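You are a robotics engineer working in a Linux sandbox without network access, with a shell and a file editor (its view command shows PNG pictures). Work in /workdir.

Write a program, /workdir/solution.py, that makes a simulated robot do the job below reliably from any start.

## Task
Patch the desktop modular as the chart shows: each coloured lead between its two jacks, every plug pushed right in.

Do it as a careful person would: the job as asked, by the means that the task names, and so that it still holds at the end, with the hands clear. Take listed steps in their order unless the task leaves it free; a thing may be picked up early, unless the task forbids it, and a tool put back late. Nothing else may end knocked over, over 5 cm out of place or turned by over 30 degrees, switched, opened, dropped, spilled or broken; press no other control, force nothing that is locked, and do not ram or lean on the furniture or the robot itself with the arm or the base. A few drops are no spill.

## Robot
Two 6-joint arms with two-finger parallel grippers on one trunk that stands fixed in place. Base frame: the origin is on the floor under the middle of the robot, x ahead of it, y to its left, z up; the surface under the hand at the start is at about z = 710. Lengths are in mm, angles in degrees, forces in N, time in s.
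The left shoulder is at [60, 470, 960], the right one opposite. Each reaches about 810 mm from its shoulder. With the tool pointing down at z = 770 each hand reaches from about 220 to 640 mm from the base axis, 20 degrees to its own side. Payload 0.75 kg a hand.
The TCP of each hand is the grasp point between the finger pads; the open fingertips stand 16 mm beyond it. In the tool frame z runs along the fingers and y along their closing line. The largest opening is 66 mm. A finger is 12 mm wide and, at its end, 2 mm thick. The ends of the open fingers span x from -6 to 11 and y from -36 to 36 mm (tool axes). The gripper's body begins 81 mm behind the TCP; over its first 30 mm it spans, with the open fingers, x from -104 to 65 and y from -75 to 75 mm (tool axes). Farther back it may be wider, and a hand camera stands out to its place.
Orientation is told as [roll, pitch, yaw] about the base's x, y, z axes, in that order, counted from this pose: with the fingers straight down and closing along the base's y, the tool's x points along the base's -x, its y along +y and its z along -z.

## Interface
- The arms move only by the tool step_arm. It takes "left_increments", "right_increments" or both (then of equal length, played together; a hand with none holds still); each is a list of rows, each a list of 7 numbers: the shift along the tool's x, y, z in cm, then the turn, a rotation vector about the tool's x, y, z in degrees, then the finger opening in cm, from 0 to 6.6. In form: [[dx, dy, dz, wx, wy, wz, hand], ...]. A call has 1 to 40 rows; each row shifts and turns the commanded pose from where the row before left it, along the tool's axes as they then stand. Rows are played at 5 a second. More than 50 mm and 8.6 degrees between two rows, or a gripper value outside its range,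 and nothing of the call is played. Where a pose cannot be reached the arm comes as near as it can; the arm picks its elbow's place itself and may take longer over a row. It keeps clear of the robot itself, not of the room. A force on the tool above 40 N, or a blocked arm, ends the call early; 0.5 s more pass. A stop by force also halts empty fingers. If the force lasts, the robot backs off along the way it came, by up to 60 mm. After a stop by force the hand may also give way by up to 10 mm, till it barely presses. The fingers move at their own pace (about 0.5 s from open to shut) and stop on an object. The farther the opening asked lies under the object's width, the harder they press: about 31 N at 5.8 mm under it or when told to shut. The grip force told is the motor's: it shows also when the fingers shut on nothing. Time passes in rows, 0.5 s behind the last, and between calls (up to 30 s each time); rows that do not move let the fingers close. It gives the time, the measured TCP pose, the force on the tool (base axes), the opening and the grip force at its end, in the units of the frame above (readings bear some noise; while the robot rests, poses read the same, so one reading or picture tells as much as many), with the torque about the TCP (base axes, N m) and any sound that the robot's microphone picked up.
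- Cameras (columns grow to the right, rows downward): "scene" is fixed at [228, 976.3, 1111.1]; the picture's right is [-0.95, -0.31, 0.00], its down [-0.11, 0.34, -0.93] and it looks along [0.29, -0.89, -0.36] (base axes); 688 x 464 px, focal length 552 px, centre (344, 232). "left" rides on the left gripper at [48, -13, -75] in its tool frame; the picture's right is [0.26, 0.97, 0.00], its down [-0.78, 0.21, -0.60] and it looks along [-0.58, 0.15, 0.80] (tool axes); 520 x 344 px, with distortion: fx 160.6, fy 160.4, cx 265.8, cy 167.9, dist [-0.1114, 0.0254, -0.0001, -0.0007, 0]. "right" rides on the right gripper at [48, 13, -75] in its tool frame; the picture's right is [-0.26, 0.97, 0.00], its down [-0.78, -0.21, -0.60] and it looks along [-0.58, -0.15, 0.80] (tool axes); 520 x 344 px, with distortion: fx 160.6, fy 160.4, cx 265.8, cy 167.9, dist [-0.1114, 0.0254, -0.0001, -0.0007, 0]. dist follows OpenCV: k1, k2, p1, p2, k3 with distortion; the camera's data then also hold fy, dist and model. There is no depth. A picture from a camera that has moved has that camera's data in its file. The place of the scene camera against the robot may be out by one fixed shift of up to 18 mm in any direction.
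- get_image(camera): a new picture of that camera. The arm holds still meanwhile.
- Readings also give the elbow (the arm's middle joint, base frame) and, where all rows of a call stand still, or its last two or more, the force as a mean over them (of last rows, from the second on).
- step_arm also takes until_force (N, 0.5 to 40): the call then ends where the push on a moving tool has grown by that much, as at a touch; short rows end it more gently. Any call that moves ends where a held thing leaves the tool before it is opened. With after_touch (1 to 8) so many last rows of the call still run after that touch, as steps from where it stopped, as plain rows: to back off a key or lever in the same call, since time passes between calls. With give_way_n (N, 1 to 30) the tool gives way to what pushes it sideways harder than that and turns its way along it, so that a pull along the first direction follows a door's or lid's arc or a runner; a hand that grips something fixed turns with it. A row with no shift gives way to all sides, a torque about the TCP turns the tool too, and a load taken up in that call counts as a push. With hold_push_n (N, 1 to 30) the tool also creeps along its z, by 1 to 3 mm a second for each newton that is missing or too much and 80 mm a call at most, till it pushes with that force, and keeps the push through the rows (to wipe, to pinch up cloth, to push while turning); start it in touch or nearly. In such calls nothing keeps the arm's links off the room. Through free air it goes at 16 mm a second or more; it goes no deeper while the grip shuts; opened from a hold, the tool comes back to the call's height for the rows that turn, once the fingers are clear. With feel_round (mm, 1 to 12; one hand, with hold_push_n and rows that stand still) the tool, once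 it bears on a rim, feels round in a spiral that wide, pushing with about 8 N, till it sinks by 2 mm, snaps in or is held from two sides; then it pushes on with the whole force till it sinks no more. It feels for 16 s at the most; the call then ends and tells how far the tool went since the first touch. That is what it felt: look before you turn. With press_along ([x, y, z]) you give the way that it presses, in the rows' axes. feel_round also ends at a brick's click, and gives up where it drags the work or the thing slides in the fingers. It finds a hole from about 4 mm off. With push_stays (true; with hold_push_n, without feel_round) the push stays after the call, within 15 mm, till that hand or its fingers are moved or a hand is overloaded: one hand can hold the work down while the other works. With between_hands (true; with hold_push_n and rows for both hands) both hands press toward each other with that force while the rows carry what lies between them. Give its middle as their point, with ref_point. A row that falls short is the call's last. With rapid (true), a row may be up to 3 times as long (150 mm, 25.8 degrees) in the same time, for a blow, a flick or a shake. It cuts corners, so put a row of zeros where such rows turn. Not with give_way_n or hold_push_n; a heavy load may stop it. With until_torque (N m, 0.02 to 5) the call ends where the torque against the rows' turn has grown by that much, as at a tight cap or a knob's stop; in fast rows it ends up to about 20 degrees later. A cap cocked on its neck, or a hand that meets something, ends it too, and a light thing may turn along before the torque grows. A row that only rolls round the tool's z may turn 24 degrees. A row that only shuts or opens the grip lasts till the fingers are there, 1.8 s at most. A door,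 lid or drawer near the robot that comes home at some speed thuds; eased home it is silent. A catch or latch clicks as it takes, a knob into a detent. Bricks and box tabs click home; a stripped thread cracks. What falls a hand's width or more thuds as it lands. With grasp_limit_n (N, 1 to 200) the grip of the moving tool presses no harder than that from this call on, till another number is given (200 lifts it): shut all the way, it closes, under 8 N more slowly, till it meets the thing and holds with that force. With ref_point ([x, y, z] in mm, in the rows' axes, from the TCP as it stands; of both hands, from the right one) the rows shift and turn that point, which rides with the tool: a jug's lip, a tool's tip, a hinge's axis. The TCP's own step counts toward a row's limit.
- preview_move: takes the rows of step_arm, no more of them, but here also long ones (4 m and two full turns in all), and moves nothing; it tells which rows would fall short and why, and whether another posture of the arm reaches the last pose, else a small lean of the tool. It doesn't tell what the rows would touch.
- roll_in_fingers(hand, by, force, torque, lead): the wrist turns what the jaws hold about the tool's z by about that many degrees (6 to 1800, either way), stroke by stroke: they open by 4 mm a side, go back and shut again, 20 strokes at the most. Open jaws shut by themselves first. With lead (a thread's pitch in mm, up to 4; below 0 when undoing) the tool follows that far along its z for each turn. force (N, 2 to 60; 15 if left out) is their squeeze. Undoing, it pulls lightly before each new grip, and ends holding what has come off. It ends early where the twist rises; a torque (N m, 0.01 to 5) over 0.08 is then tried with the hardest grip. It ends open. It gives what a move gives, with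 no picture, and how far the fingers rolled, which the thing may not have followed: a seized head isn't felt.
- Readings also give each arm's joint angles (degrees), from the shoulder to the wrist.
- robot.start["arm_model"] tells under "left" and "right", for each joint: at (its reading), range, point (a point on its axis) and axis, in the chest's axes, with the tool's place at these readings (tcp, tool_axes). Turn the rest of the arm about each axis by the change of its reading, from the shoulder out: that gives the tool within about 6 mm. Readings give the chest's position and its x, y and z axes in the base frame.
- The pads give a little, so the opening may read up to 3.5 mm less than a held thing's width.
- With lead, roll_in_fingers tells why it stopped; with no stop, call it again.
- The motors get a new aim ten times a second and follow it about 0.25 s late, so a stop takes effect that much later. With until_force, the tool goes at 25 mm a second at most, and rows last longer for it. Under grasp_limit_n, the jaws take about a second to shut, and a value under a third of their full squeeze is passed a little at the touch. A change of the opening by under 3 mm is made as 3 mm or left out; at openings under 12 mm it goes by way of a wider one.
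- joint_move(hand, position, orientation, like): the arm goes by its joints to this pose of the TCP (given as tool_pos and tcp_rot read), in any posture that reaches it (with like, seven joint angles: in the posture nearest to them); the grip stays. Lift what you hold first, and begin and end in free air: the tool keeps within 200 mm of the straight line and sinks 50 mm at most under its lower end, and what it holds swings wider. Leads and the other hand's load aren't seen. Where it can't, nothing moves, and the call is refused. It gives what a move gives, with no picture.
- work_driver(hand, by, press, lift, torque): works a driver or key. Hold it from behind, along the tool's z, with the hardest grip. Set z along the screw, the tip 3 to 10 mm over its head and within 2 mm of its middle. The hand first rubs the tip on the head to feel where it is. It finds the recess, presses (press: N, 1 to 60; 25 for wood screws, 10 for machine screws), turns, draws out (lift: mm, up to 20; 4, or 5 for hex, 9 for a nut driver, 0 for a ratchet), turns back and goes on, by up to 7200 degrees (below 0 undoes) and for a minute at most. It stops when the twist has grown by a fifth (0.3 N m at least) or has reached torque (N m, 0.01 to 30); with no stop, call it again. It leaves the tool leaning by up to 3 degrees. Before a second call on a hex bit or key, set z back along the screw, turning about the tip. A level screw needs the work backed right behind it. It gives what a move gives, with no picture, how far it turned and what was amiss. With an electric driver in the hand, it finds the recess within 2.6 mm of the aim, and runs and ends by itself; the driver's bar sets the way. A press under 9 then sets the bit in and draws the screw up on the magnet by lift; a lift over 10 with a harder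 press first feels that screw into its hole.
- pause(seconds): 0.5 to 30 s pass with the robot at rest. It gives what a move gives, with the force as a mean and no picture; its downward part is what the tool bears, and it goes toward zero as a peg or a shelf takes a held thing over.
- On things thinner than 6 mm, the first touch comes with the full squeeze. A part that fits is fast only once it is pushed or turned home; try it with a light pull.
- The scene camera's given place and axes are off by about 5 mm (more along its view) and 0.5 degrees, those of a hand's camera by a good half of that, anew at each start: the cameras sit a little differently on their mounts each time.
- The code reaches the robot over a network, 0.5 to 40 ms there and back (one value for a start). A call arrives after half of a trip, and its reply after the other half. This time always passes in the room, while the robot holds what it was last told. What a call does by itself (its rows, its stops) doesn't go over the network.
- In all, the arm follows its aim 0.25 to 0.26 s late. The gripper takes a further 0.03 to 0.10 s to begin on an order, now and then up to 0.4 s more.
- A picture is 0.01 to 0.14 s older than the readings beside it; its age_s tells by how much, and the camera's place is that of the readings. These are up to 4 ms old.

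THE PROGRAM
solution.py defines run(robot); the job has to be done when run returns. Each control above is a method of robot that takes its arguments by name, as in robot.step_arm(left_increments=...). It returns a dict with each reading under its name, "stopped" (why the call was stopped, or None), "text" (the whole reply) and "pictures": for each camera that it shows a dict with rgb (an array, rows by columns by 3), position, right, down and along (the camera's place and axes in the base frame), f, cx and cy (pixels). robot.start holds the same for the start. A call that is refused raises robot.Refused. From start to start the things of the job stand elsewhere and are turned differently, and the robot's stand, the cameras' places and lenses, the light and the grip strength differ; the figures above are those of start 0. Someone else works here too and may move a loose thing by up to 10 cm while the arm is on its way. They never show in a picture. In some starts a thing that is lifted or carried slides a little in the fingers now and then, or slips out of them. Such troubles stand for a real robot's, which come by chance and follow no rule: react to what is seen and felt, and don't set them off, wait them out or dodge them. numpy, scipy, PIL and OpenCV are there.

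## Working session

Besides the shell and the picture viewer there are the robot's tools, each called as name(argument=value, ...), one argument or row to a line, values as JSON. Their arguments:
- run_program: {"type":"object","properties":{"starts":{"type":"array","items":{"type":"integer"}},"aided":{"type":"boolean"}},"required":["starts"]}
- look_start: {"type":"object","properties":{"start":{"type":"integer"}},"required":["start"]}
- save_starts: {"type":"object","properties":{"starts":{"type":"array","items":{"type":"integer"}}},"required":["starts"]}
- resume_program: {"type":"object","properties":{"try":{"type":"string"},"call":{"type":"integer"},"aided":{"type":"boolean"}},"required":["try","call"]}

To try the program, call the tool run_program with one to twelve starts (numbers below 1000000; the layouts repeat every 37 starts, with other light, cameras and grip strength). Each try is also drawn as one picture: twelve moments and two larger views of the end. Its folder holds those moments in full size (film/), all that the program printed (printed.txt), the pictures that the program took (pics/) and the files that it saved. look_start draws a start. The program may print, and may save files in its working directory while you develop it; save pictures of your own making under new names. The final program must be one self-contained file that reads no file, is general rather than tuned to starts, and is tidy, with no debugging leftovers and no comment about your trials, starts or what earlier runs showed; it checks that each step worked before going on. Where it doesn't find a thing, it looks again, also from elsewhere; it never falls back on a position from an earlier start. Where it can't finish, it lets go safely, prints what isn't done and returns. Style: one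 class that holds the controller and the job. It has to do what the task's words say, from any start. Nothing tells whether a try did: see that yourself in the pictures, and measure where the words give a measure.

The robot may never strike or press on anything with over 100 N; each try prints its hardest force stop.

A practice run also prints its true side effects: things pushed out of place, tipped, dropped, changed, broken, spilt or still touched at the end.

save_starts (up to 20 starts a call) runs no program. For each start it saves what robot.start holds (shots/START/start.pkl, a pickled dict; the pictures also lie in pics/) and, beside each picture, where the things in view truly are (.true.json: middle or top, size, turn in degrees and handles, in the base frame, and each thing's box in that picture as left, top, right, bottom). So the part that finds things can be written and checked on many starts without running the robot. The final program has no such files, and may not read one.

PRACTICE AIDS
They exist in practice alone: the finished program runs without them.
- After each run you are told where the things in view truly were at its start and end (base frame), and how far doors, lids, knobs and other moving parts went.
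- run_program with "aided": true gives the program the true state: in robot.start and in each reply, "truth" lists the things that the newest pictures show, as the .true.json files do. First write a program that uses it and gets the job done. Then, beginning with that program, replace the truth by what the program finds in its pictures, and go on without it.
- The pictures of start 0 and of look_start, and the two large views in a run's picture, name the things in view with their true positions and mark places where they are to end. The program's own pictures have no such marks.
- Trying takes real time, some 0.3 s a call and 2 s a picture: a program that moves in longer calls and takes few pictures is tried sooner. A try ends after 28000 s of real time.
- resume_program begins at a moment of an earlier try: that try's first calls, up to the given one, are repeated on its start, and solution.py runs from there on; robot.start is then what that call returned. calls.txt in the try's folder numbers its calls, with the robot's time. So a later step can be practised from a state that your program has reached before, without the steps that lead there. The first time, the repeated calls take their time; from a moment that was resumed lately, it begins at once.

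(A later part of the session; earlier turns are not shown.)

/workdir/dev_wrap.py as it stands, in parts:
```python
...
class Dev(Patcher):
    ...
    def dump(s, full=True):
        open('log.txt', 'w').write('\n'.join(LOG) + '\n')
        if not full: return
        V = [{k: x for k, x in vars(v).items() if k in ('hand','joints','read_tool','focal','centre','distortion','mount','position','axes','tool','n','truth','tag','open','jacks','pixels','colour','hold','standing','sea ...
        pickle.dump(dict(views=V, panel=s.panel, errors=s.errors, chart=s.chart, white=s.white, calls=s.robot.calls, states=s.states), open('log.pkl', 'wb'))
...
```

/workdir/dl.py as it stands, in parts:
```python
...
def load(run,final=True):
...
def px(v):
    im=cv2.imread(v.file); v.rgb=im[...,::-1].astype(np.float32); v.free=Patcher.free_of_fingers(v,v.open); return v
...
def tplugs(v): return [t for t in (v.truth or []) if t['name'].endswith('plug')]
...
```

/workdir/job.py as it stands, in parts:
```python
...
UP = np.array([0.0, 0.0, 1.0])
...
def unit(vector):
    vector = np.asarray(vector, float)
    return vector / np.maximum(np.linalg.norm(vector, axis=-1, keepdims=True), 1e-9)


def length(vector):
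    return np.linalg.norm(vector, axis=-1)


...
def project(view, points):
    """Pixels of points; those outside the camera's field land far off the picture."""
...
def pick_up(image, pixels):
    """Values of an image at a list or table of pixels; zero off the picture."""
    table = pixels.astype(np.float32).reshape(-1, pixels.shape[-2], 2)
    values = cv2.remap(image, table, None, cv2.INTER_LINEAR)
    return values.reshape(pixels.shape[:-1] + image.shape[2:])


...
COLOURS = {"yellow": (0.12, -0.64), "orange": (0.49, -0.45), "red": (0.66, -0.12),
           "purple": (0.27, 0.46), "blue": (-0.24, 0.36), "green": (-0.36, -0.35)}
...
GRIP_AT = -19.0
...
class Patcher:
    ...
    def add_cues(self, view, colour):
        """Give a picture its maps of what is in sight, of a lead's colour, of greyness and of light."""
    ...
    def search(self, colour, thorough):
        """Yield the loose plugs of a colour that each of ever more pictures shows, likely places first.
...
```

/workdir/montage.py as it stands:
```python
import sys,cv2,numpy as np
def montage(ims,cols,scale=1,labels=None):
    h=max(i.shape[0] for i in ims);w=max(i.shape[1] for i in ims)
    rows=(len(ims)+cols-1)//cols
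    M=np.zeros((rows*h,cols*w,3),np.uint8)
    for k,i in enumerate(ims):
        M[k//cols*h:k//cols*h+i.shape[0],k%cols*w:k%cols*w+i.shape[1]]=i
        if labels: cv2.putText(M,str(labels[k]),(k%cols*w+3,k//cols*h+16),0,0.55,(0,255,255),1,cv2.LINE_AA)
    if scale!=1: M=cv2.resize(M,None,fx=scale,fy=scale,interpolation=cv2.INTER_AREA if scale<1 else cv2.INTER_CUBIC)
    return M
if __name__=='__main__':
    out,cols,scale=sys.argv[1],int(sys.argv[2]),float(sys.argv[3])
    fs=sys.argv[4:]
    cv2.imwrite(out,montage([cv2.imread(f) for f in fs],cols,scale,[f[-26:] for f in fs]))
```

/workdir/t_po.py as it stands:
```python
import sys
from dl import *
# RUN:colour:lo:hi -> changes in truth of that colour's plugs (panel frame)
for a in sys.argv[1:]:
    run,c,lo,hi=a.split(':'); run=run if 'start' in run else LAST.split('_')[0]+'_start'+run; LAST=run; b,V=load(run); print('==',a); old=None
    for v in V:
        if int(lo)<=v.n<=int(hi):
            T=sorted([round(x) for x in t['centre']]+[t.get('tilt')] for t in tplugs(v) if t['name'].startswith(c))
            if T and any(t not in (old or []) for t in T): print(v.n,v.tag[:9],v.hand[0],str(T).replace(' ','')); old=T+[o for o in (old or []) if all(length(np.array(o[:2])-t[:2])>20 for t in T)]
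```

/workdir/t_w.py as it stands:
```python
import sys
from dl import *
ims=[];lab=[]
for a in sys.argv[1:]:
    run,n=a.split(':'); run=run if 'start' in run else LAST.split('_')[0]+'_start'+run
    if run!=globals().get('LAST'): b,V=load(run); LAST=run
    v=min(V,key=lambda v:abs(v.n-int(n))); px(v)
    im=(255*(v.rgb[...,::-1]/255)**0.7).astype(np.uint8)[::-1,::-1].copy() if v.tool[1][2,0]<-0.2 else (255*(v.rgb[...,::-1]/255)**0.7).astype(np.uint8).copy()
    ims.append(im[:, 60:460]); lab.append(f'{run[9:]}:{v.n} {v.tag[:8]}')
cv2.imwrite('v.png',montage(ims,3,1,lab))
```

View /workdir/v.png

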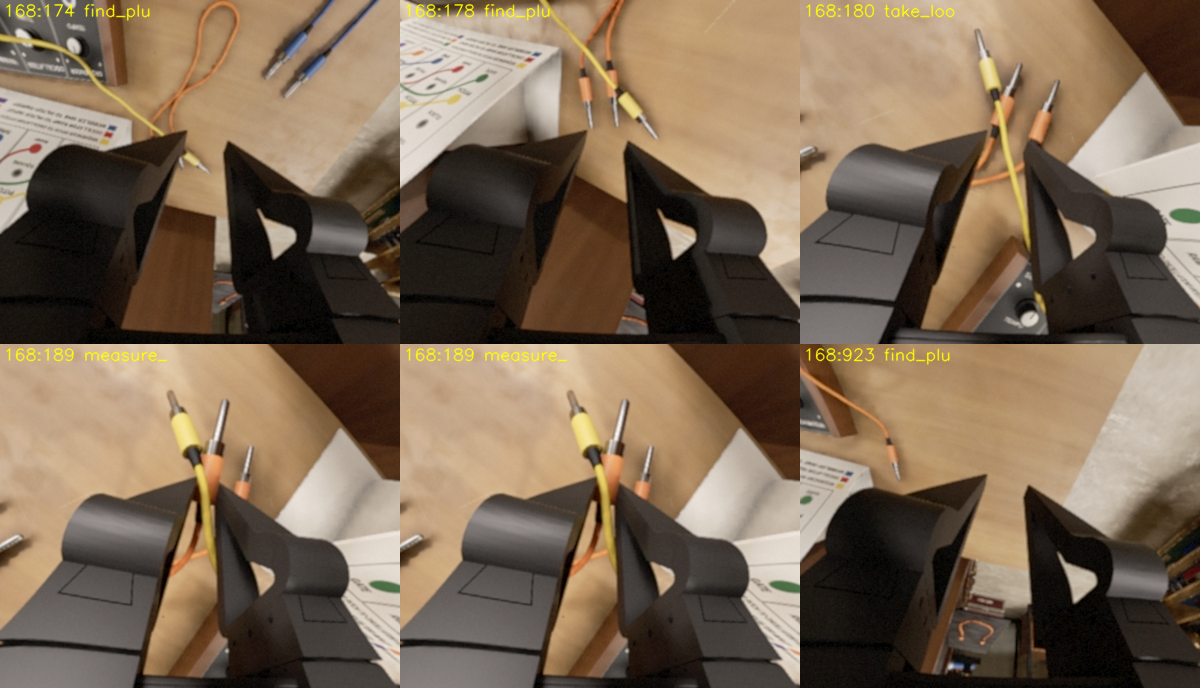

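```bash
cd /workdir && cat > t_ring.py <<'E'
import re,glob,collections,numpy as np
R=[]
for f in sorted(glob.glob('runs/03[45]_start*/log.txt')):
    L=open(f).read().split('\n'); run=f[5:8]+'_'+f.split('start')[1][:3]; cur=None
    for l in L:
        m=re.search(r'^(\d+)  ring (\d+) \[(.*)\]',l)
        if m: cur=dict(run=run,n=m[1],rings=int(m[2]),off=np.array(m[3].split(),float),T=[],S=[])
        m=re.search(r'  T \[(.*)\]',l)
        if m and cur: cur['T'].append(np.array(m[1].split(),float))
        if ' slide ' in l and cur: cur['S'].append(re.sub(r'\([^)]*\)','',l.split('slide ')[1]))
        m=re.search(r'enter_jack (\(\d, \d\)) q (\[.*?\]) -> (.*)',l)
        if m and cur: cur.update(jack=m[1],ok=m[3]!='None',q=m[2]); R.append(cur); cur=None
print(len(R),sum(not r['ok'] for r in R))
for lo,hi in ((0,1),(1,2),(2,3),(3,5),(5,8),(8,20)):
    s=[r for r in R if lo<=r['rings']<hi]; print('rings',lo,len(s),'fail',sum(not r['ok'] for r in s),'probes',np.mean([len(r['T']) for r in s] or [0]).round(1))
for r in R:
    if not r['ok'] and r['run'][:3]=='035': print(r['run'],r['n'],r['jack'],'r',r['rings'],r['off'],'z',[int(round(t[2])) for t in r['T']],'|'.join(r['S'])[:110])
E
python3 t_ring.py
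```

```text
527 49
rings 0 3 fail 0 probes 1.0
rings 1 62 fail 9 probes 2.2
rings 2 104 fail 12 probes 2.2
rings 3 192 fail 17 probes 2.0
rings 5 127 fail 9 probes 2.1
rings 8 39 fail 2 probes 1.7
035_172 390 (1, 2) r 8 [ 0.3  0.4 -0.1] z [-1, -2, 0, 0, 0, -1, 0, 0] 7 2:1
035_173 1197 (4, 0) r 1 [-1.2  0.4 -0.9] z [2, 1, 1, 1, 1, 0, 0, -1] 7 1:1 2:5|7 3:1 3:4
035_174 931 (4, 1) r 5 [-0.9 -0.  -0.3] z [-1, -1, -1, -1, 0, 0, 0, 0] 
035_174 1330 (0, 2) r 5 [ 0.9  0.4 -0.5] z [-2, -2, -2, -2, -2, -2, -3, -4] 7 2:1|7 3:1
035_176 1415 (4, 1) r 1 [-0.3  0.6 -1.2] z [] 
035_176 1429 (4, 1) r 1 [-0.3  0.3 -0.8] z [0, 0, -1, -1, -2] 7 2:1 4:4 5:4|12 5:1 7:6 9:6 9:8
035_176 1490 (4, 1) r 1 [ 0.5  0.5 -0.1] z [-1, 0, 0, -1, 0, 0, 0, 0] 
035_177 445 (3, 1) r 3 [-0.3  0.3 -0.8] z [0, 0, 0, 0, 0, 0, 0, 0] 
035_177 823 (4, 0) r 2 [-0.  -0.1 -0.6] z [] 
035_177 838 (4, 0) r 2 [-0.8  0.1 -0.9] z [1, 0, 2, 1, 2, 0, 1, 1] 7 1:1|7 1:1
035_177 880 (5, 2) r 4 [-0.6  0.2 -0.5] z [-1, 0, 0, 0, 0, 0, 0, 0] 
035_177 1004 (0, 2) r 3 [-0.8 -0.5  0.2] z [-1, -2, -2, -1, -2, -2, -2, -2] 
035_178 162 (1, 0) r 3 [-0.6  0.1 -0. ] z [-4] 7 8:1|12 10:1 11:2 11:5 17~7 ASTRAY
035_178 366 (5, 0) r 2 [-0.2  0.   0.1] z [-6] 7 12:1|12 8:-1
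035_178 1502 (4, 0) r 4 [ 1.6  0.8 -0.7] z [] 
035_178 1664 (4, 0) r 3 [ 2.3 -0.3  0.3] z [] 
035_178 1718 (4, 0) r 3 [ 0.5  0.3 -1.1] z [] 
035_179 112 (0, 0) r 1 [ 0.1 -0.4  0.1] z [-1, -1, 0, 0, -1, 0, -4] 7 7:1 7:1|12 7:1 7:7 7~10
035_179 149 (0, 0) r 1 [-0.  -0.1 -0. ] z [-4, -6, -5, -8] 7 5:1 5:4|7 3:1|7 6:1 6:3|12 7:1 7:5 7~8 7~10
035_179 257 (0, 0) r 2 [ 0.5 -0.2 -0.1] z [-2, -1, -1, -2, -2, -2, -2, -2] 
035_179 483 (0, 1) r 2 [ 0.6 -1.1 -0.1] z [-1, -4] 7 6:1 7:2|12 7:1 7:6 7~9 7~12
035_179 678 (1, 2) r 6 [-0.2 -0.4 -0.4] z [0, -1, -1, -1, -1, -1, -2, -1] 7 2:1 2:4
035_179 860 (3, 1) r 7 [-1.2 -0.4 -0.1] z [-1, -1, -1, 0, -1, -1, -1, -1] 
035_179 1206 (4, 2) r 6 [ 0.1  0.3 -0.3] z [-1, -1, -4] 7 7:1|12 7:1 7:4 7:6 7~8 8~12
035_180 894 (4, 0) r 1 [-0.6  0.3 -0.4] z [-4, -4, -5, -4, -5, -5, -5, -5] 7 4:1 4:5
035_183 1168 (5, 1) r 1 [-0.1  1.  -0.3] z [1, 1, 1, -1] 7 6:1 7:2 7:4|12 7:1 7~9 7~12
035_183 1197 (5, 1) r 3 [-0.3  0.6 -0.3] z [-1, 1, 1, 1, 1, 1, 1, 0] 
035_183 1257 (5, 1) r 2 [-1.3 -1.4  0.6] z [-1, -1, -1, -1, -1, -1, -1, -1] 
035_183 1311 (5, 1) r 1 [-0.1  0.4 -0.3] z [-4, -4, -4, -4, -4, -5] 7 4:1|7 6:1 6:2|12 5:1 6~7 6~10
035_183 1420 (4, 0) r 2 [ 0.   0.4 -0.3] z [0, 0, 0, 0, 0, 0, -1, -1] 7 1:1|7 2:1
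035_183 1466 (4, 1) r 2 [-0.3  1.1  0.2] z [0, 0, 0, 0, -1, -1, -1, -1] 
```

```bash
cd /workdir && cat t_f.py; sed -n '/^1157 ====/,/^1190 ====/p' runs/035_start179/log.txt | cut -c1-220 | head -24; python3 t_f.py 035_start179:r:1168:1182; python3 t_w.py 035_start179:1163 179:1178 179:1196 179:1445 179:1460 179:1478 176:434 176:452 176:466
```

```text
import sys
from dl import *
# RUN:hand:lo:hi -> calls: tcp in panel frame, heading/pitch, force, opening
for a in sys.argv[1:]:
    run,h,lo,hi=a.split(':'); run=run if 'start' in run else LAST.split('_')[0]+'_start'+run; LAST=run; b,V=load(run); h={'l':'left','r':'right'}[h]; print('==',a)
    st=b.log['states']; b.panel=st[max(k for k in st if k<=int(lo))]['panel']; out=[]
    for c in b.calls:
        if int(lo)<=c[0]<=int(hi) and (len(c)<4 or c[3][0]==h):
            b.reading=r=c[2]; p,A=b.read_pose(h); q=np.delete(r[h+'_joint angles'],2)+b.errors[h][:6]; p,A=forward(h,q)
            out.append(f"{c[0]}{'!' if r['stopped'] else ' '}{b.to_panel(p).round().astype(int).tolist()} h{heading(A[:,2]):.0f} p{np.degrees(np.arcsin(A[2,2])):.0f} r{np.degrees(np.arcsin(A[2,1])):.0f} F{np.round(r[h+'_ft_force']).astype(int).tolist()} o{r[h+'_opening']:.0f}".replace(', ',','))
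    print(' | '.join(out))
1157 ==== orange  t 3391 cpu 82 rss 343
1157  plan_move  -> grasp(right tilt 36 (4, 2) m 1.6) to (5, 0)
1165  measure_standing (4, 2)[(772, 1)] -> (12.85, 0.74)
1168  close_on 12.6 tilt 36.3 pad [ 0.7 -0.   9.3] -> 12.60
1168  grip_standing  -> [432.5 -89.8 743.3]
1170  slide 4 8:-1(0.0,0.2) 2:-1(0.5,1.0)
1170  forget (4, 2) -> None
1171  take_standing  -> True
1172  strain 41 F [  7.  20. -16.]
1173  follow right at [420. -84. 859.] snag {'right'} open 12.6 -> False
1173  travel right [ 62.  32. 101. -76.  46. 117.] to [ 24.  28. 107. -85. -28.  62.] -> False
1173  travel right [ 62.  32. 101. -76.  46. 117.] to [  24.   28.  107.   95.   28. -118.] -> False
1173  hover  -> None
1173  enter_jack (5, 0) q [ 62.  32. 101. -76.  46. 117.] -> None
1173  travel right [ 62.  32. 101. -76.  46. 117.] to [ 45.  33.  84. -31.  85. -51.] -> False
1173  travel right [ 62.  32. 101. -76.  46. 117.] to [ 45.  33.  84. 149. -85. 129.] -> False
1173  travel right [ 62.  32. 101. -76.  46. 117.] to [ 48.  23. 100. -39.  68. -63.] -> False
1173  travel right [ 62.  32. 101. -76.  46. 117.] to [ 48.  23. 100. 141. -68. 117.] -> False
1173  travel right [ 62.  32. 101. -76.  46. 117.] to [ 41.  42.  67. -22. 100. -38.] -> False
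1173  travel right [ 62.  32. 101. -76.  46. 117.] to [  41.   42.   67.  158. -100.  142.] -> False
1173  inspect_hold  -> None
1176  ring 4 [-0.1  0.4  0.4]
1178  T [ 1.3 -0.2 -2.4]
1180  slide 7 3:1(5.1,4.4) 10:4(2.9,2.7)
== 035_start179:r:1168:1182
1168 [-50,-94,52] h0 p-36 r-0 F[-5,-7,4] o13 | 1169 [-50,-93,56] h1 p-36 r-0 F[4,8,-9] o13 | 1170 [-49,-93,63] h1 p-36 r0 F[5,8,-7] o13 | 1171 [-51,-90,116] h1 p-37 r-0 F[1,3,-10] o13 | 1172 [-26,-105,114] h46 p-44 r0 F[7,20,-16] o13 | 1173 [-56,-88,116] h2 p-37 r0 F[-4,-8,2] o13 | 1174 [-48,-95,88] h-1 p-38 r-2 F[-5,-7,3] o13 | 1175 [-47,-92,87] h-1 p-38 r-2 F[-4,-10,3] o13 | 1177 [-45,-90,70] h-2 p-39 r-3 F[-4,-8,4] o13 | 1178 [-45,-89,63] h-2 p-39 r-3 F[-3,-4,5] o13 | 1179 [-44,-88,62] h0 p-36 r-3 F[-1,-2,10] o12 | 1180 [-47,-90,56] h1 p-37 r-3 F[1,2,5] o12 | 1181 [-46,-91,55] h2 p-36 r-2 F[-2,1,11] o12 | 1182 [-46,-91,55] h3 p-36 r-2 F[0,2,10] o12
```

View /workdir/v.png

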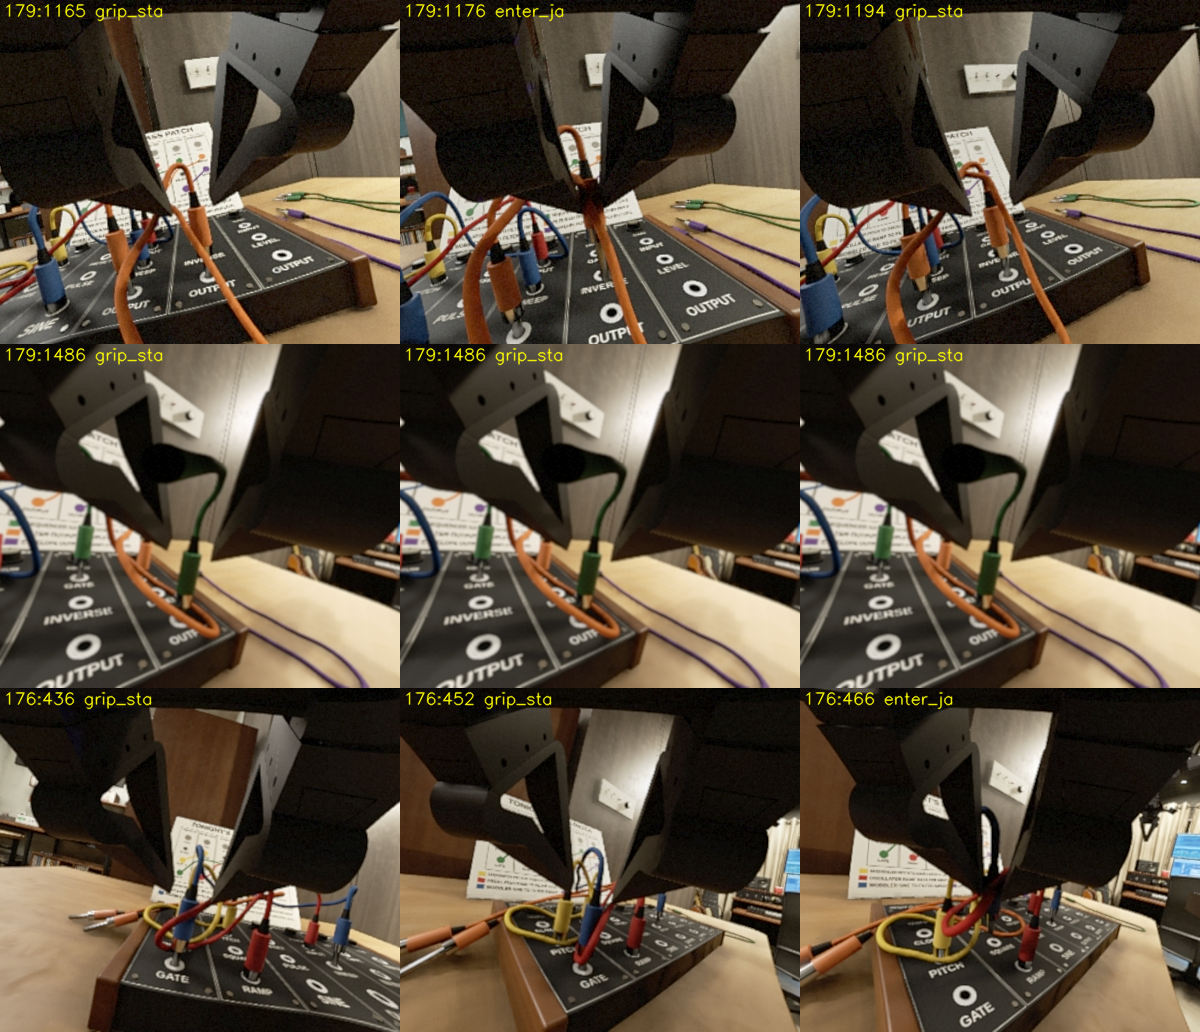

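```bash
cd /workdir && python3 t_po.py 035_start173:orange:50:800 176:orange:50:720 | cut -c1-120; python3 lg.py 035_start173 570 790 | cut -c1-300;  python3 lg.py 035_start176 340 480 | cut -c1-200; python3 t_w.py 035_start173:578 173:590 173:594 176:355 176:370 176:378
```

```text
== 035_start173:orange:50:800
51 calibrate r [[487,355,717,90]]
54 calibrate r [[478,316,717,89],[487,355,717,90]]
603 measure_h l [[512,363,717,90],[522,341,717,90]]
610 enter_jac l [[512,363,717,90],[523,341,717,90]]
640 measure_h l [[512,364,717,90],[517,319,732,59]]
649 enter_jac l [[324,226,734,56],[418,11,765,62]]
695 grip_stan l [[325,226,734,56],[460,18,754,70]]
711 enter_jac l [[326,227,734,56],[460,17,754,71]]
722 deliver l [[325,227,733,57],[461,20,754,73]]
741 grip_stan r [[325,230,732,58],[461,19,754,72]]
759  r [[324,230,733,58],[474,22,750,72]]
766 grip_stan r [[324,230,733,58],[474,22,750,74]]
787  r [[324,230,732,58],[474,21,750,73]]
795 find_plug l [[323,226,734,56],[474,21,750,73]]
== 176:orange:50:720
50 survey r [[671,411,717,90],[681,372,717,90]]
125 measure_h l [[664,414,717,90],[671,372,720,79]]
133 enter_jac l [[467,285,728,67],[490,292,727,67]]
149 deliver l [[463,285,728,66]]
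160 deliver l [[460,284,728,66]]
167 grip_stan l [[460,284,728,66],[475,317,724,73]]
187  l [[461,284,728,67],[475,317,724,73]]
236 find_plug r [[462,284,728,67],[475,317,724,73]]
452 grip_stan l [[462,284,728,67],[475,316,724,73]]
466 enter_jac l [[463,288,728,67],[475,320,724,73]]
484 find_plug l [[463,288,728,67],[475,320,724,72]]
684 grip_stan r [[464,288,728,67],[475,320,724,72]]
M30@1.0 
574 blu: L45 [651,290 y1] m1.2>00HOIST C46,1 heard thud OOR C45,2 hoist[386,347] T-2 s9:1 s14:4 W =00 
622 blu: L45 [436,321 y24] m1.4>31 C46,-0 T1,1,1,1,1,1,1,-1 s9:3 s17~8 W =31 
690 blu: L54 00 m1.4>22 M16@0.9/15 pull-3:-3 forget (0, 0) -> None T0,-2 s8:3 s14:8 M10@0.0/17 unseen s18:9 W =22 
733 blu: R46 31 m1.4>31 M18@0.5/17 push29:19SNAP M30@0.5/30 
760 blu: R54 22 m1.1>22 M20@0.8/19 strain12 push32:16SNAP M31@0.5/30 
788 ora: 
TRUE OK 10 believed 12
L45 [663,460 y6] m1.0>02HOIST C47,0 C47,0 hoist[504,389] T-1,-2 s8:1 s14:7 W =02 
387 blu: L45 [481,435 y38] m1.4>31 C45,1 T-2 s10:3 s12:6 W =31 
430 blu: L36 02 m1.6>22 M14@0.5/16 width13.7 gripFAIL take_standingFAIL 
448 blu: L36 02 m1.5>22 M16@0.6/18 pull1:-3 forget (0, 2) -> None FORCE SNAG[366,211,855] travelFAIL travelFAIL hoverFAIL enterFAIL travelFAIL travelFAIL travelFAIL travelFAIL travelFAIL travelFAIL in
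479 blu: 
BAD yellow (0, 1) [415.0, 209.0, 759.0] 0 
TRUE OK 9 believed 12
```

View /workdir/v.png

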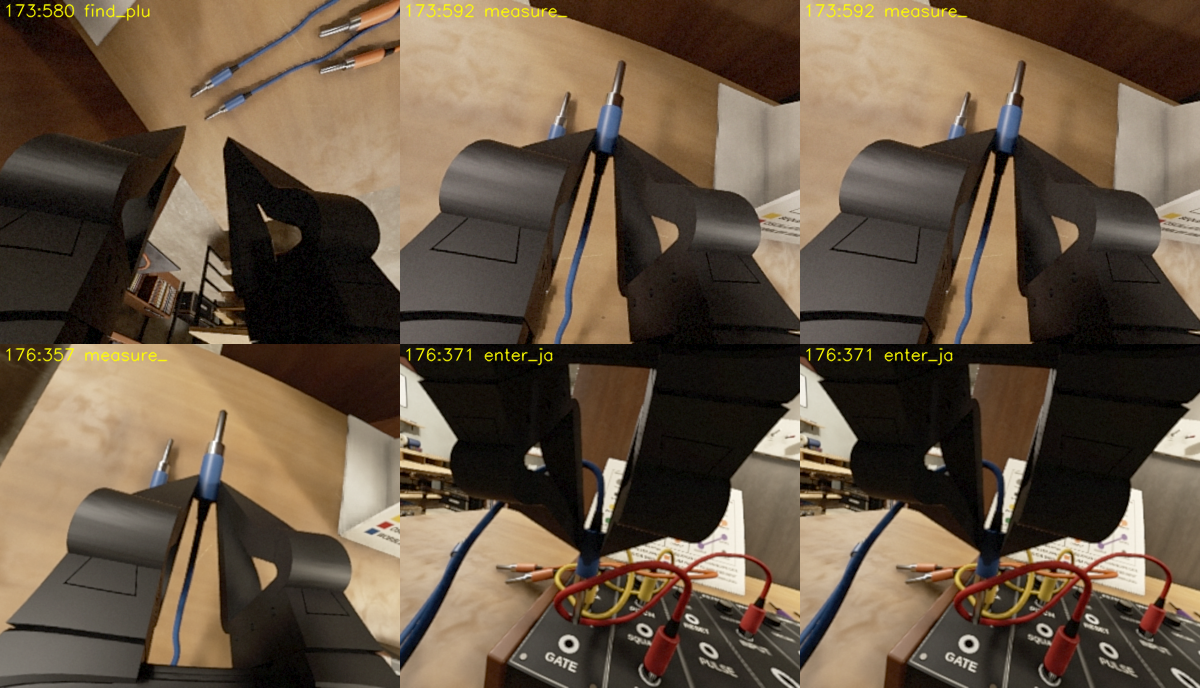

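```bash
cd /workdir && python3 t_w.py 035_start176:50 176:113 176:117 176:125 176:133 173:626 173:631 173:640 173:649
```

```text
(no output)
```

View /workdir/v.png

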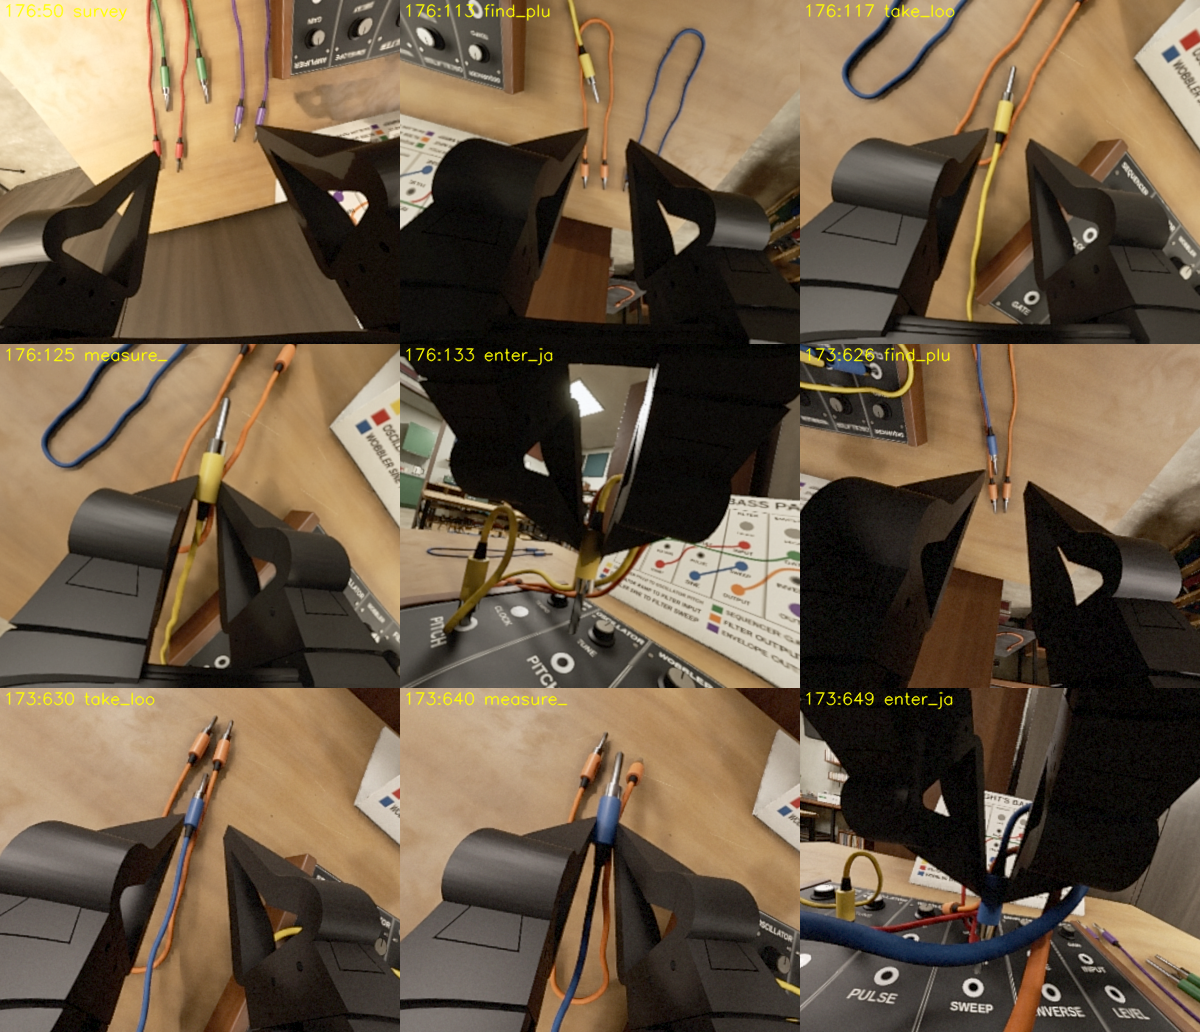

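```bash
cd /workdir && cat > t_pinch.py <<'E'
from dl import *
import glob
rows=[]
for run in sorted(glob.glob('runs/03[45]_start*')):
    run=run[5:]; b,V=load(run); L=open(f'runs/{run}/log.txt').read().split('\n')
    for i,v in enumerate(V[:-2]):
        if v.tag=='take_loose' and V[i+1].tag=='measure_hold' and V[i+1].open>10:
            w=V[i+1]; c=v.colour; px(v); px(w)
            before=[t for u in V[max(i-3,0):i+1] for t in tplugs(u)]
            nxt=[u for u in V[i+2:i+5] if u.tag in('enter_jack','measure_hold')]
            def moved(us):
                out={}
                for u in us:
                    for t in tplugs(u):
                        n=t['name'].split()[0]; B=[x for x in before if x['name']==t['name']]
                        if n!=c and t.get('tilt',0)>20 and len({round(x['centre'][0]/9)*1000+round(x['centre'][1]/9) for x in B})>=2:
                            d=min(length(np.array(x['centre'])-t['centre']) for x in B)
                            if d>2.5: out[n]=max(out.get(n,0),round(d))
                return out
            # foreign paint in the footprint before the grasp
            tcp,axes=w.tool; h=w.hold; centre=tcp+axes@h.centre-60*UP; axis=axes@h.axis; axis=unit(axis*[1,1,0]); side=np.cross(UP,axis)
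            pts=np.array([centre+(GRIP_AT+s)*axis+x*side-4*UP for s in np.arange(-8,9,2) for x in np.arange(-14,14.1,1)])
            f={}
            for o in COLOURS:
                if o!=c:
                    b.add_cues(v,o); p=pick_up(v.cues,project(v,pts)); f[o]=np.mean((p[:,1]>0.45)*p[:,0])
            o=max(f,key=f.get)
            rows.append((run[9:],v.n,w.n,c,w.open,moved([w]),moved(nxt),o,round(f[o],2)))
            del v.rgb,w.rgb
pickle.dump(rows,open('pinch.pkl','wb')); print(len(rows))
for r in rows:
    if r[5] or any(x>40 for x in r[6].values()) or r[8]>0.04: print(*r)
E
time python3 t_pinch.py
```

```text
345
112 63 71 yellow 11.9 {'orange': 6} {'orange': 29} orange 0.0
112 101 108 yellow 12.4 {} {} orange 0.17
112 689 702 red 12.1 {} {} orange 0.13
112 759 767 red 12.1 {} {} orange 0.15
115 156 164 purple 12.6 {'green': 10} {'green': 163} red 0.01
115 567 576 orange 11.7 {'blue': 3} {'blue': 3} red 0.01
115 1132 1140 red 12.6 {} {} orange 0.14
115 1180 1188 red 11.7 {} {} orange 0.08
117 68 77 purple 12.4 {} {'green': 51} red 0.02
117 332 343 red 12.4 {} {'green': 9} orange 0.24
117 427 435 red 11.8 {} {} orange 0.15
119 71 79 purple 11.8 {'green': 5} {'green': 158} red 0.04
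119 167 175 purple 11.9 {} {} red 0.07
119 504 513 green 11.9 {} {} red 0.13
119 861 869 red 12.6 {} {} orange 0.16
119 904 914 red 11.8 {} {} orange 0.08
120 405 413 red 12.5 {} {} orange 0.14
120 505 514 red 11.8 {} {} orange 0.07
122 363 373 green 12.5 {} {} yellow 0.07
122 471 478 green 11.7 {} {} red 0.14
122 591 599 orange 12.5 {} {'blue': 69} red 0.02
122 902 909 orange 12.6 {} {} red 0.13
122 1013 1022 red 12.6 {} {} orange 0.12
122 1059 1067 red 11.8 {} {} orange 0.15
123 68 76 yellow 12.4 {'orange': 3} {} orange 0.03
123 321 329 green 12.4 {} {} yellow 0.09
123 967 975 red 12.4 {} {} orange 0.11
123 1022 1030 red 12.4 {} {} orange 0.09
123 1386 1394 red 11.9 {} {} orange 0.11
125 99 107 purple 11.9 {} {} green 0.09
125 303 311 green 12.6 {} {} yellow 0.06
125 917 925 red 12.6 {} {} orange 0.09
125 960 969 red 12.2 {} {} orange 0.12
126 175 182 yellow 12.5 {'orange': 21} {'orange': 72} orange 0.12
126 910 917 orange 12.3 {} {} red 0.06
126 1376 1386 red 12.2 {} {} orange 0.07
126 1425 1433 red 11.8 {} {} orange 0.14
126 1625 1636 red 11.8 {} {} orange 0.07
126 1668 1678 red 12.5 {} {} orange 0.08
126 1726 1736 red 12.3 {} {} orange 0.28
130 59 67 yellow 12.6 {'orange': 9} {'orange': 192} orange 0.0
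130 158 166 yellow 11.8 {'orange': 6} {'orange': 6} orange 0.01
130 333 341 purple 12.6 {} {} red 0.05
130 455 464 green 12.6 {} {} yellow 0.11
130 1336 1344 red 12.6 {} {} orange 0.14
130 1378 1387 red 12.0 {} {} orange 0.12
130 1544 1552 red 12.2 {} {} orange 0.12
133 100 109 purple 11.8 {'green': 3} {'green': 3} red 0.01
133 210 218 yellow 12.5 {'blue': 4} {'blue': 22, 'orange': 6} orange 0.0
133 1100 1108 red 12.5 {} {} orange 0.1
133 1148 1157 red 11.8 {} {} orange 0.08
145 100 108 purple 12.2 {'green': 5} {'green': 5} green 0.06
145 298 306 green 12.4 {} {} yellow 0.06
145 341 349 green 11.9 {} {} yellow 0.09
145 832 840 red 12.6 {} {} orange 0.19
145 877 887 red 11.9 {} {} orange 0.07
168 79 86 yellow 12.4 {'orange': 4} {'orange': 4} orange 0.0
168 180 189 yellow 12.4 {'orange': 56} {'orange': 218} orange 0.22
168 250 258 red 12.4 {} {} orange 0.08
168 310 317 red 11.8 {'green': 6} {'green': 6} orange 0.08
168 633 644 green 12.4 {} {} yellow 0.09
168 1115 1123 orange 12.4 {} {} red 0.09
169 206 214 red 12.6 {} {} orange 0.19
169 249 259 red 11.8 {'green': 13} {'green': 87} green 0.11
169 281 289 red 11.8 {} {} orange 0.1
172 280 290 red 12.6 {} {} orange 0.09
172 323 331 red 12.2 {} {} orange 0.16
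172 1003 1011 green 12.5 {} {} yellow 0.08
172 1053 1062 green 11.9 {'purple': 34} {'purple': 34} purple 0.18
173 408 416 red 12.4 {} {} orange 0.15
173 450 458 red 11.8 {'green': 5} {'green': 5} orange 0.12
173 630 640 blue 11.8 {'orange': 27} {'orange': 350} orange 0.14
173 1132 1141 green 12.4 {} {} yellow 0.05
174 101 111 yellow 12.2 {} {} orange 0.18
174 322 330 red 12.6 {} {} orange 0.12
174 384 393 red 11.8 {} {} orange 0.14
174 543 551 red 12.2 {} {} orange 0.09
174 1222 1231 green 12.6 {} {} yellow 0.07
176 117 125 yellow 12.2 {'orange': 10} {'orange': 231} orange 0.15
176 198 205 red 12.5 {} {'green': 47} orange 0.16
176 240 248 red 12.5 {} {} orange 0.12
176 537 544 blue 12.5 {'green': 4} {'green': 4} yellow 0.02
176 792 801 green 11.8 {} {} yellow 0.07
177 177 185 red 12.6 {'green': 7} {'green': 130} orange 0.15
177 222 229 red 11.8 {'green': 33} {'green': 19} orange 0.14
177 390 398 blue 12.0 {} {} orange 0.18
177 724 732 green 12.6 {} {} yellow 0.11
177 806 816 green 12.4 {} {} yellow 0.08
178 343 352 red 12.6 {} {'green': 4} orange 0.1
178 439 446 red 12.2 {'purple': 3} {'purple': 3} purple 0.13
178 516 524 red 12.6 {} {} orange 0.12
178 744 752 blue 12.6 {} {} red 0.1
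178 953 964 orange 12.4 {} {'yellow': 113} red 0.1
178 1370 1378 green 12.4 {} {'purple': 14} yellow 0.12
178 1480 1489 green 11.8 {} {} yellow 0.07
178 1632 1641 green 12.0 {} {} yellow 0.08
179 578 586 red 12.6 {} {} orange 0.19
179 622 630 red 11.8 {} {} orange 0.13
179 1335 1342 green 12.6 {} {} yellow 0.13
179 1377 1388 green 12.0 {'purple': 19} {'purple': 19} purple 0.11
179 1641 1650 green 11.8 {} {} yellow 0.05
179 1806 1814 purple 12.6 {} {} red 0.05
180 102 109 yellow 11.9 {'orange': 3} {'orange': 3} orange 0.0
180 172 182 red 12.6 {} {} orange 0.1
180 221 229 red 11.5 {} {} orange 0.11
180 251 261 red 12.6 {} {} orange 0.11
180 281 289 red 12.6 {'purple': 6} {'purple': 6} orange 0.1
180 310 322 red 11.9 {} {} orange 0.11
180 487 495 blue 12.2 {} {} orange 0.11
180 616 626 orange 12.2 {} {} red 0.06
180 835 843 green 12.6 {} {} yellow 0.07
180 879 886 green 11.5 {'purple': 6} {'purple': 6} purple 0.11
181 161 168 yellow 12.5 {'orange': 5} {'orange': 5} orange 0.24
181 277 288 red 12.6 {} {} orange 0.07
181 328 338 red 11.8 {} {} orange 0.09
181 794 802 green 12.5 {} {} yellow 0.07
181 843 851 green 12.5 {} {} yellow 0.1
181 1008 1018 purple 12.5 {} {} red 0.06
183 131 143 yellow 11.9 {'blue': 4, 'orange': 3} {'blue': 4, 'orange': 3} blue 0.16
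183 162 170 yellow 12.2 {'orange': 4} {'orange': 4} orange 0.01
183 264 274 red 12.6 {} {} orange 0.13
183 322 333 red 11.9 {} {} orange 0.14
183 766 775 blue 12.2 {'orange': 7} {'orange': 7} purple 0.02
183 1101 1109 green 11.9 {} {} yellow 0.12
183 1359 1368 green 11.9 {} {} yellow 0.11
183 1407 1413 green 11.5 {'purple': 3} {'purple': 3} purple 0.1
183 1523 1533 green 12.2 {} {} yellow 0.05
183 1706 1716 purple 12.6 {} {} red 0.05
real	1m7.060s
user	1m2.659s
sys	0m4.263s
```

```bash
cd /workdir && cat t_land.py; python3 t_land.py runs/035_start* | tail -100 | cut -c1-150
```

```text
from dl import *
import re
rows=[]
for run in sys.argv[1:]:
    b,V=load(run); L=open(run+'/log.txt').read().split('\n'); c=None; first={}
    for i,l in enumerate(L):
        m=re.match(r'(\d+) ==== (\w+)',l)
        if m: c=m[2]
        m=re.match(r'(\d+)  hoist \((\[.*?\])\) ->',l)
        if not m: continue
        n=int(m[1]); P=np.array([float(x) for x in m[2][1:-1].split()]); S=np.array([1,np.sign(P[1]-b.panel[1])])
        def seen(vs):
            for v in vs:
                for t in tplugs(v):
                    if t['name'].startswith(c) and t['centre'][2]<745: return f"{((np.array(t['centre'][:2])-P[:2])*S).round().astype(int).tolist()}y{S[1]*((t['yaw']+180)%180-90):.0f}".replace(' ','')
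            return '-'
        nxt=next((k for k in L[i:] if 'plan_move' in k),''); n2=int(nxt.split()[0]) if nxt else 1e9
        d=next((re.search(r'deliver +-> (.*)',k)[1] for k in L[i:] if 'deliver' in k),'')
        hv=[v for v in V if n<v.n<=n2 and v.tag=='enter_jack']; az=(heading(-hv[-1].tool[1][:,2]*[1,S[1],1]))%360 if hv else -1
        J=eval(d) if d and d!='None' else None; J=J and (J[0] if S[1]>0 else 5-J[0],J[1])
        rows.append((str(J),round(az),run[14:],c[:1]+('' if c not in first else '*'),f'x{b.to_panel(P)[0]:.0f}',seen([v for v in V if n-1<=v.n<=n]),'>',seen([v for v in V if n<v.n<=n2 and v.tag=='find_plugs'][::-1]),'REH' if 'HOIST' in nxt else re.sub(r'.*tilt (\d+).* m (\S+)\) to.*',r't\1',nxt)[:8])); first[c]=1
for r in sorted(rows): print(*r[:1],*r[1:],sep=' ')
(0, 0) 82 176 o* x80 [31,26]y-2 > [-1,-24]y60 t25
(0, 0) 92 168 b x120 [-37,2]y-17 > [133,24]y72 t40
(0, 0) 92 183 o x120 [-22,-11]y-3 > [-36,-34]y-40 REH
(0, 0) 110 179 b x155 [-41,12]y-10 > [-70,-25]y57 REH
(0, 0) 110 180 b x180 [-1,26]y13 > [-88,-3]y36 t40
(0, 0) 120 169 b x160 [-22,16]y-9 > [73,31]y54 t40
(0, 0) 121 173 o x140 [52,-71]y-3 > [11,-28]y46 t33
(0, 0) 131 179 y* x215 [-54,-95]y-85 > [-54,-8]y72 REH
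(0, 0) 169 179 y* x215 [66,-20]y9 > [24,-31]y27 REH
(0, 0) 177 180 r x20 - > - t45
(0, 0) 178 168 r x20 - > - t33
(0, 0) 178 169 r x20 - > [-44,3]y1 t40
(0, 0) 178 173 r x140 - > [-29,-38]y34 t45
(0, 0) 178 176 b* x25 [58,-50]y-48 > [58,-50]y-48 t45
(0, 0) 178 179 r x63 - > - t45
(0, 0) 178 183 r x140 - > - t45
(0, 0) 179 169 y x160 [-30,-26]y-3 > [-13,-26]y21 t45
(0, 0) 179 179 y x215 [-72,-102]y-25 > [-70,-112]y5 REH
(0, 0) 179 179 y* x215 [70,35]y-55 > [-16,30]y35 t45
(0, 0) 187 183 o* x140 [55,-4]y-22 > [45,-5]y28 t45
(0, 0) 188 176 r x25 - > - t33
(0, 0) 188 181 r x20 - > - t40
(0, 0) 209 179 y* x215 [72,67]y-1 > [-2,-7]y33 REH
(0, 0) 238 178 o x20 [-25,1]y5 > [-11,-15]y52 t45
(0, 0) 248 172 b x140 [-22,11]y-11 > [-16,-1]y20 t45
(0, 0) 258 174 b x120 [-7,5]y-6 > [-5,-3]y-84 t33
(0, 0) 258 174 o x120 [-49,43]y-4 > [-57,23]y72 t33
(0, 0) 259 173 b x80 [-6,-23]y-2 > [56,-24]y27 t45
(0, 0) 269 174 r* x80 - > - t33
(0, 1) 149 176 p x105 [-25,-5]y-4 > [-62,-42]y81 REH
(0, 1) 150 178 y* x5 [48,-21]y-3 > [71,-78]y56 t33
(0, 1) 169 168 y* x120 [105,47]y-20 > [144,-13]y66 t33
(0, 1) 177 168 y x120 [-48,-84]y-22 > [-46,-95]y38 t40
(0, 1) 177 173 g x120 [-38,12]y-17 > [-55,-4]y47 t40
(0, 1) 177 174 p x40 [-47,-55]y-17 > [-75,-37]y-81 t40
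(0, 1) 177 180 g x80 [-26,35]y-9 > [-70,-22]y-81 t33
(0, 1) 177 183 p x100 [-14,-5]y-2 > [-33,-26]y34 t33
(0, 1) 177 183 y x60 [-12,-14]y-17 > [-12,-14]y-17 t45
(0, 1) 178 168 p x40 [-9,-8]y-3 > [-28,-26]y38 t33
(0, 1) 178 169 g x20 [-44,6]y-21 > [-35,-7]y60 t33
(0, 1) 178 172 p x100 [-53,-39]y-13 > [-47,-54]y34 t33
(0, 1) 178 172 r x100 - > - t33
(0, 1) 178 174 r x20 - > - t45
(0, 1) 178 174 y x80 [-13,-7]y0 > [-29,-13]y27 t45
(0, 1) 178 176 g x105 [-23,-12]y-6 > [-34,-30]y41 t33
(0, 1) 178 176 y x78 [-6,-18]y64 > [-4,-42]y30 t33
(0, 1) 178 177 y x20 [-7,-8]y-38 > [-15,-37]y55 t40
(0, 1) 178 178 y x5 [35,-46]y-11 > [44,-75]y32 REH
(0, 1) 178 179 g* x60 [2,81]y31 > [-42,58]y35 t45
(0, 1) 178 180 y x140 [-12,-21]y1 > [-18,-22]y27 t45
(0, 1) 178 181 p x20 [-49,-46]y-7 > [-82,-39]y87 t33
(0, 1) 178 183 g x80 [-40,3]y-12 > [-65,-22]y73 REH
(0, 1) 179 177 g x20 [3,12]y-4 > [46,40]y60 t40
(0, 1) 179 181 y x20 [41,-70]y-15 > [13,-69]y42 t33
(0, 1) 186 173 p x100 [-46,-38]y-12 > [-44,-53]y21 t33
(0, 1) 187 169 p x60 [-59,-44]y-12 > [-56,-54]y43 t33
(0, 1) 187 172 y x140 [-26,-12]y2 > [-30,-34]y27 t33
(0, 1) 187 174 g x60 [-31,13]y-19 > [-40,-5]y60 t33
(0, 1) 187 180 p x100 [-35,-55]y-10 > [-33,-70]y21 t33
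(0, 1) 188 172 g x100 [-45,-25]y-8 > [-38,-46]y32 t45
(0, 1) 188 177 r x120 - > - t45
(0, 1) 188 179 p x60 [-60,-58]y-13 > [-54,-68]y52 t33
(0, 1) 188 181 g x20 [-31,-27]y-13 > [45,-27]y33 t33
(0, 1) 217 173 y x80 [10,-39]y-23 > [10,-48]y29 t33
(0, 1) 217 177 p x20 [-34,-48]y-6 > [-54,-41]y79 t40
(0, 1) 219 176 p* x100 [38,64]y-18 > [32,38]y65 t33
(0, 2) 148 178 g x60 [-39,50]y-3 > [-53,18]y80 REH
(0, 2) 168 177 o x40 [-28,11]y-21 > [-53,-22]y66 t33
(0, 2) 168 181 o x20 [-38,3]y-18 > [-53,-28]y68 t25
(0, 2) 176 176 b x78 [-40,51]y-4 > [-25,44]y38 t45
(0, 2) 177 168 g x20 [-40,37]y-11 > [-81,-24]y73 t33
(0, 2) 177 169 o x100 [-52,42]y-8 > [-105,-19]y62 t33
(0, 2) 177 180 o x100 [-20,2]y-5 > [-35,-20]y42 t33
(0, 2) 177 183 b x60 [-18,13]y-20 > [4,12]y20 t45
(0, 2) 178 172 o x60 [-39,-16]y1 > [-22,-32]y24 t45
(0, 2) 178 177 b x20 [9,19]y4 > [-4,23]y51 t40
(0, 2) 178 179 g x63 [23,-50]y19 > [22,-53]y30 t45
(0, 2) 178 179 o x15 [-53,-48]y-12 > [11,-72]y5 t40
(0, 2) 178 181 b x20 [-48,-10]y-2 > [-41,-27]y71 t33
(0, 2) 178 183 g* x80 [75,-27]y-5 > [75,-35]y16 t45
(0, 2) 180 178 g* x20 [14,-9]y65 > [20,-17]y-62 t45
(0, 2) 188 178 b x20 [-54,24]y-4 > [23,41]y36 t45
(0, 2) 208 178 g* x20 [97,-9]y4 > [104,-31]y24 t40
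(1, 2) 149 178 r* x101 - > - t33
(3, 1) 159 179 b* x155 [35,123]y20 > [-121,-49]y79 t25
None -1 176 o x80 - > [-116,-102]y-5 REH
None 169 178 r x94 - > [-97,-13]y62 REH
None 218 183 g* x80 [63,-41]y-6 > [159,-45]y-0 REH
```

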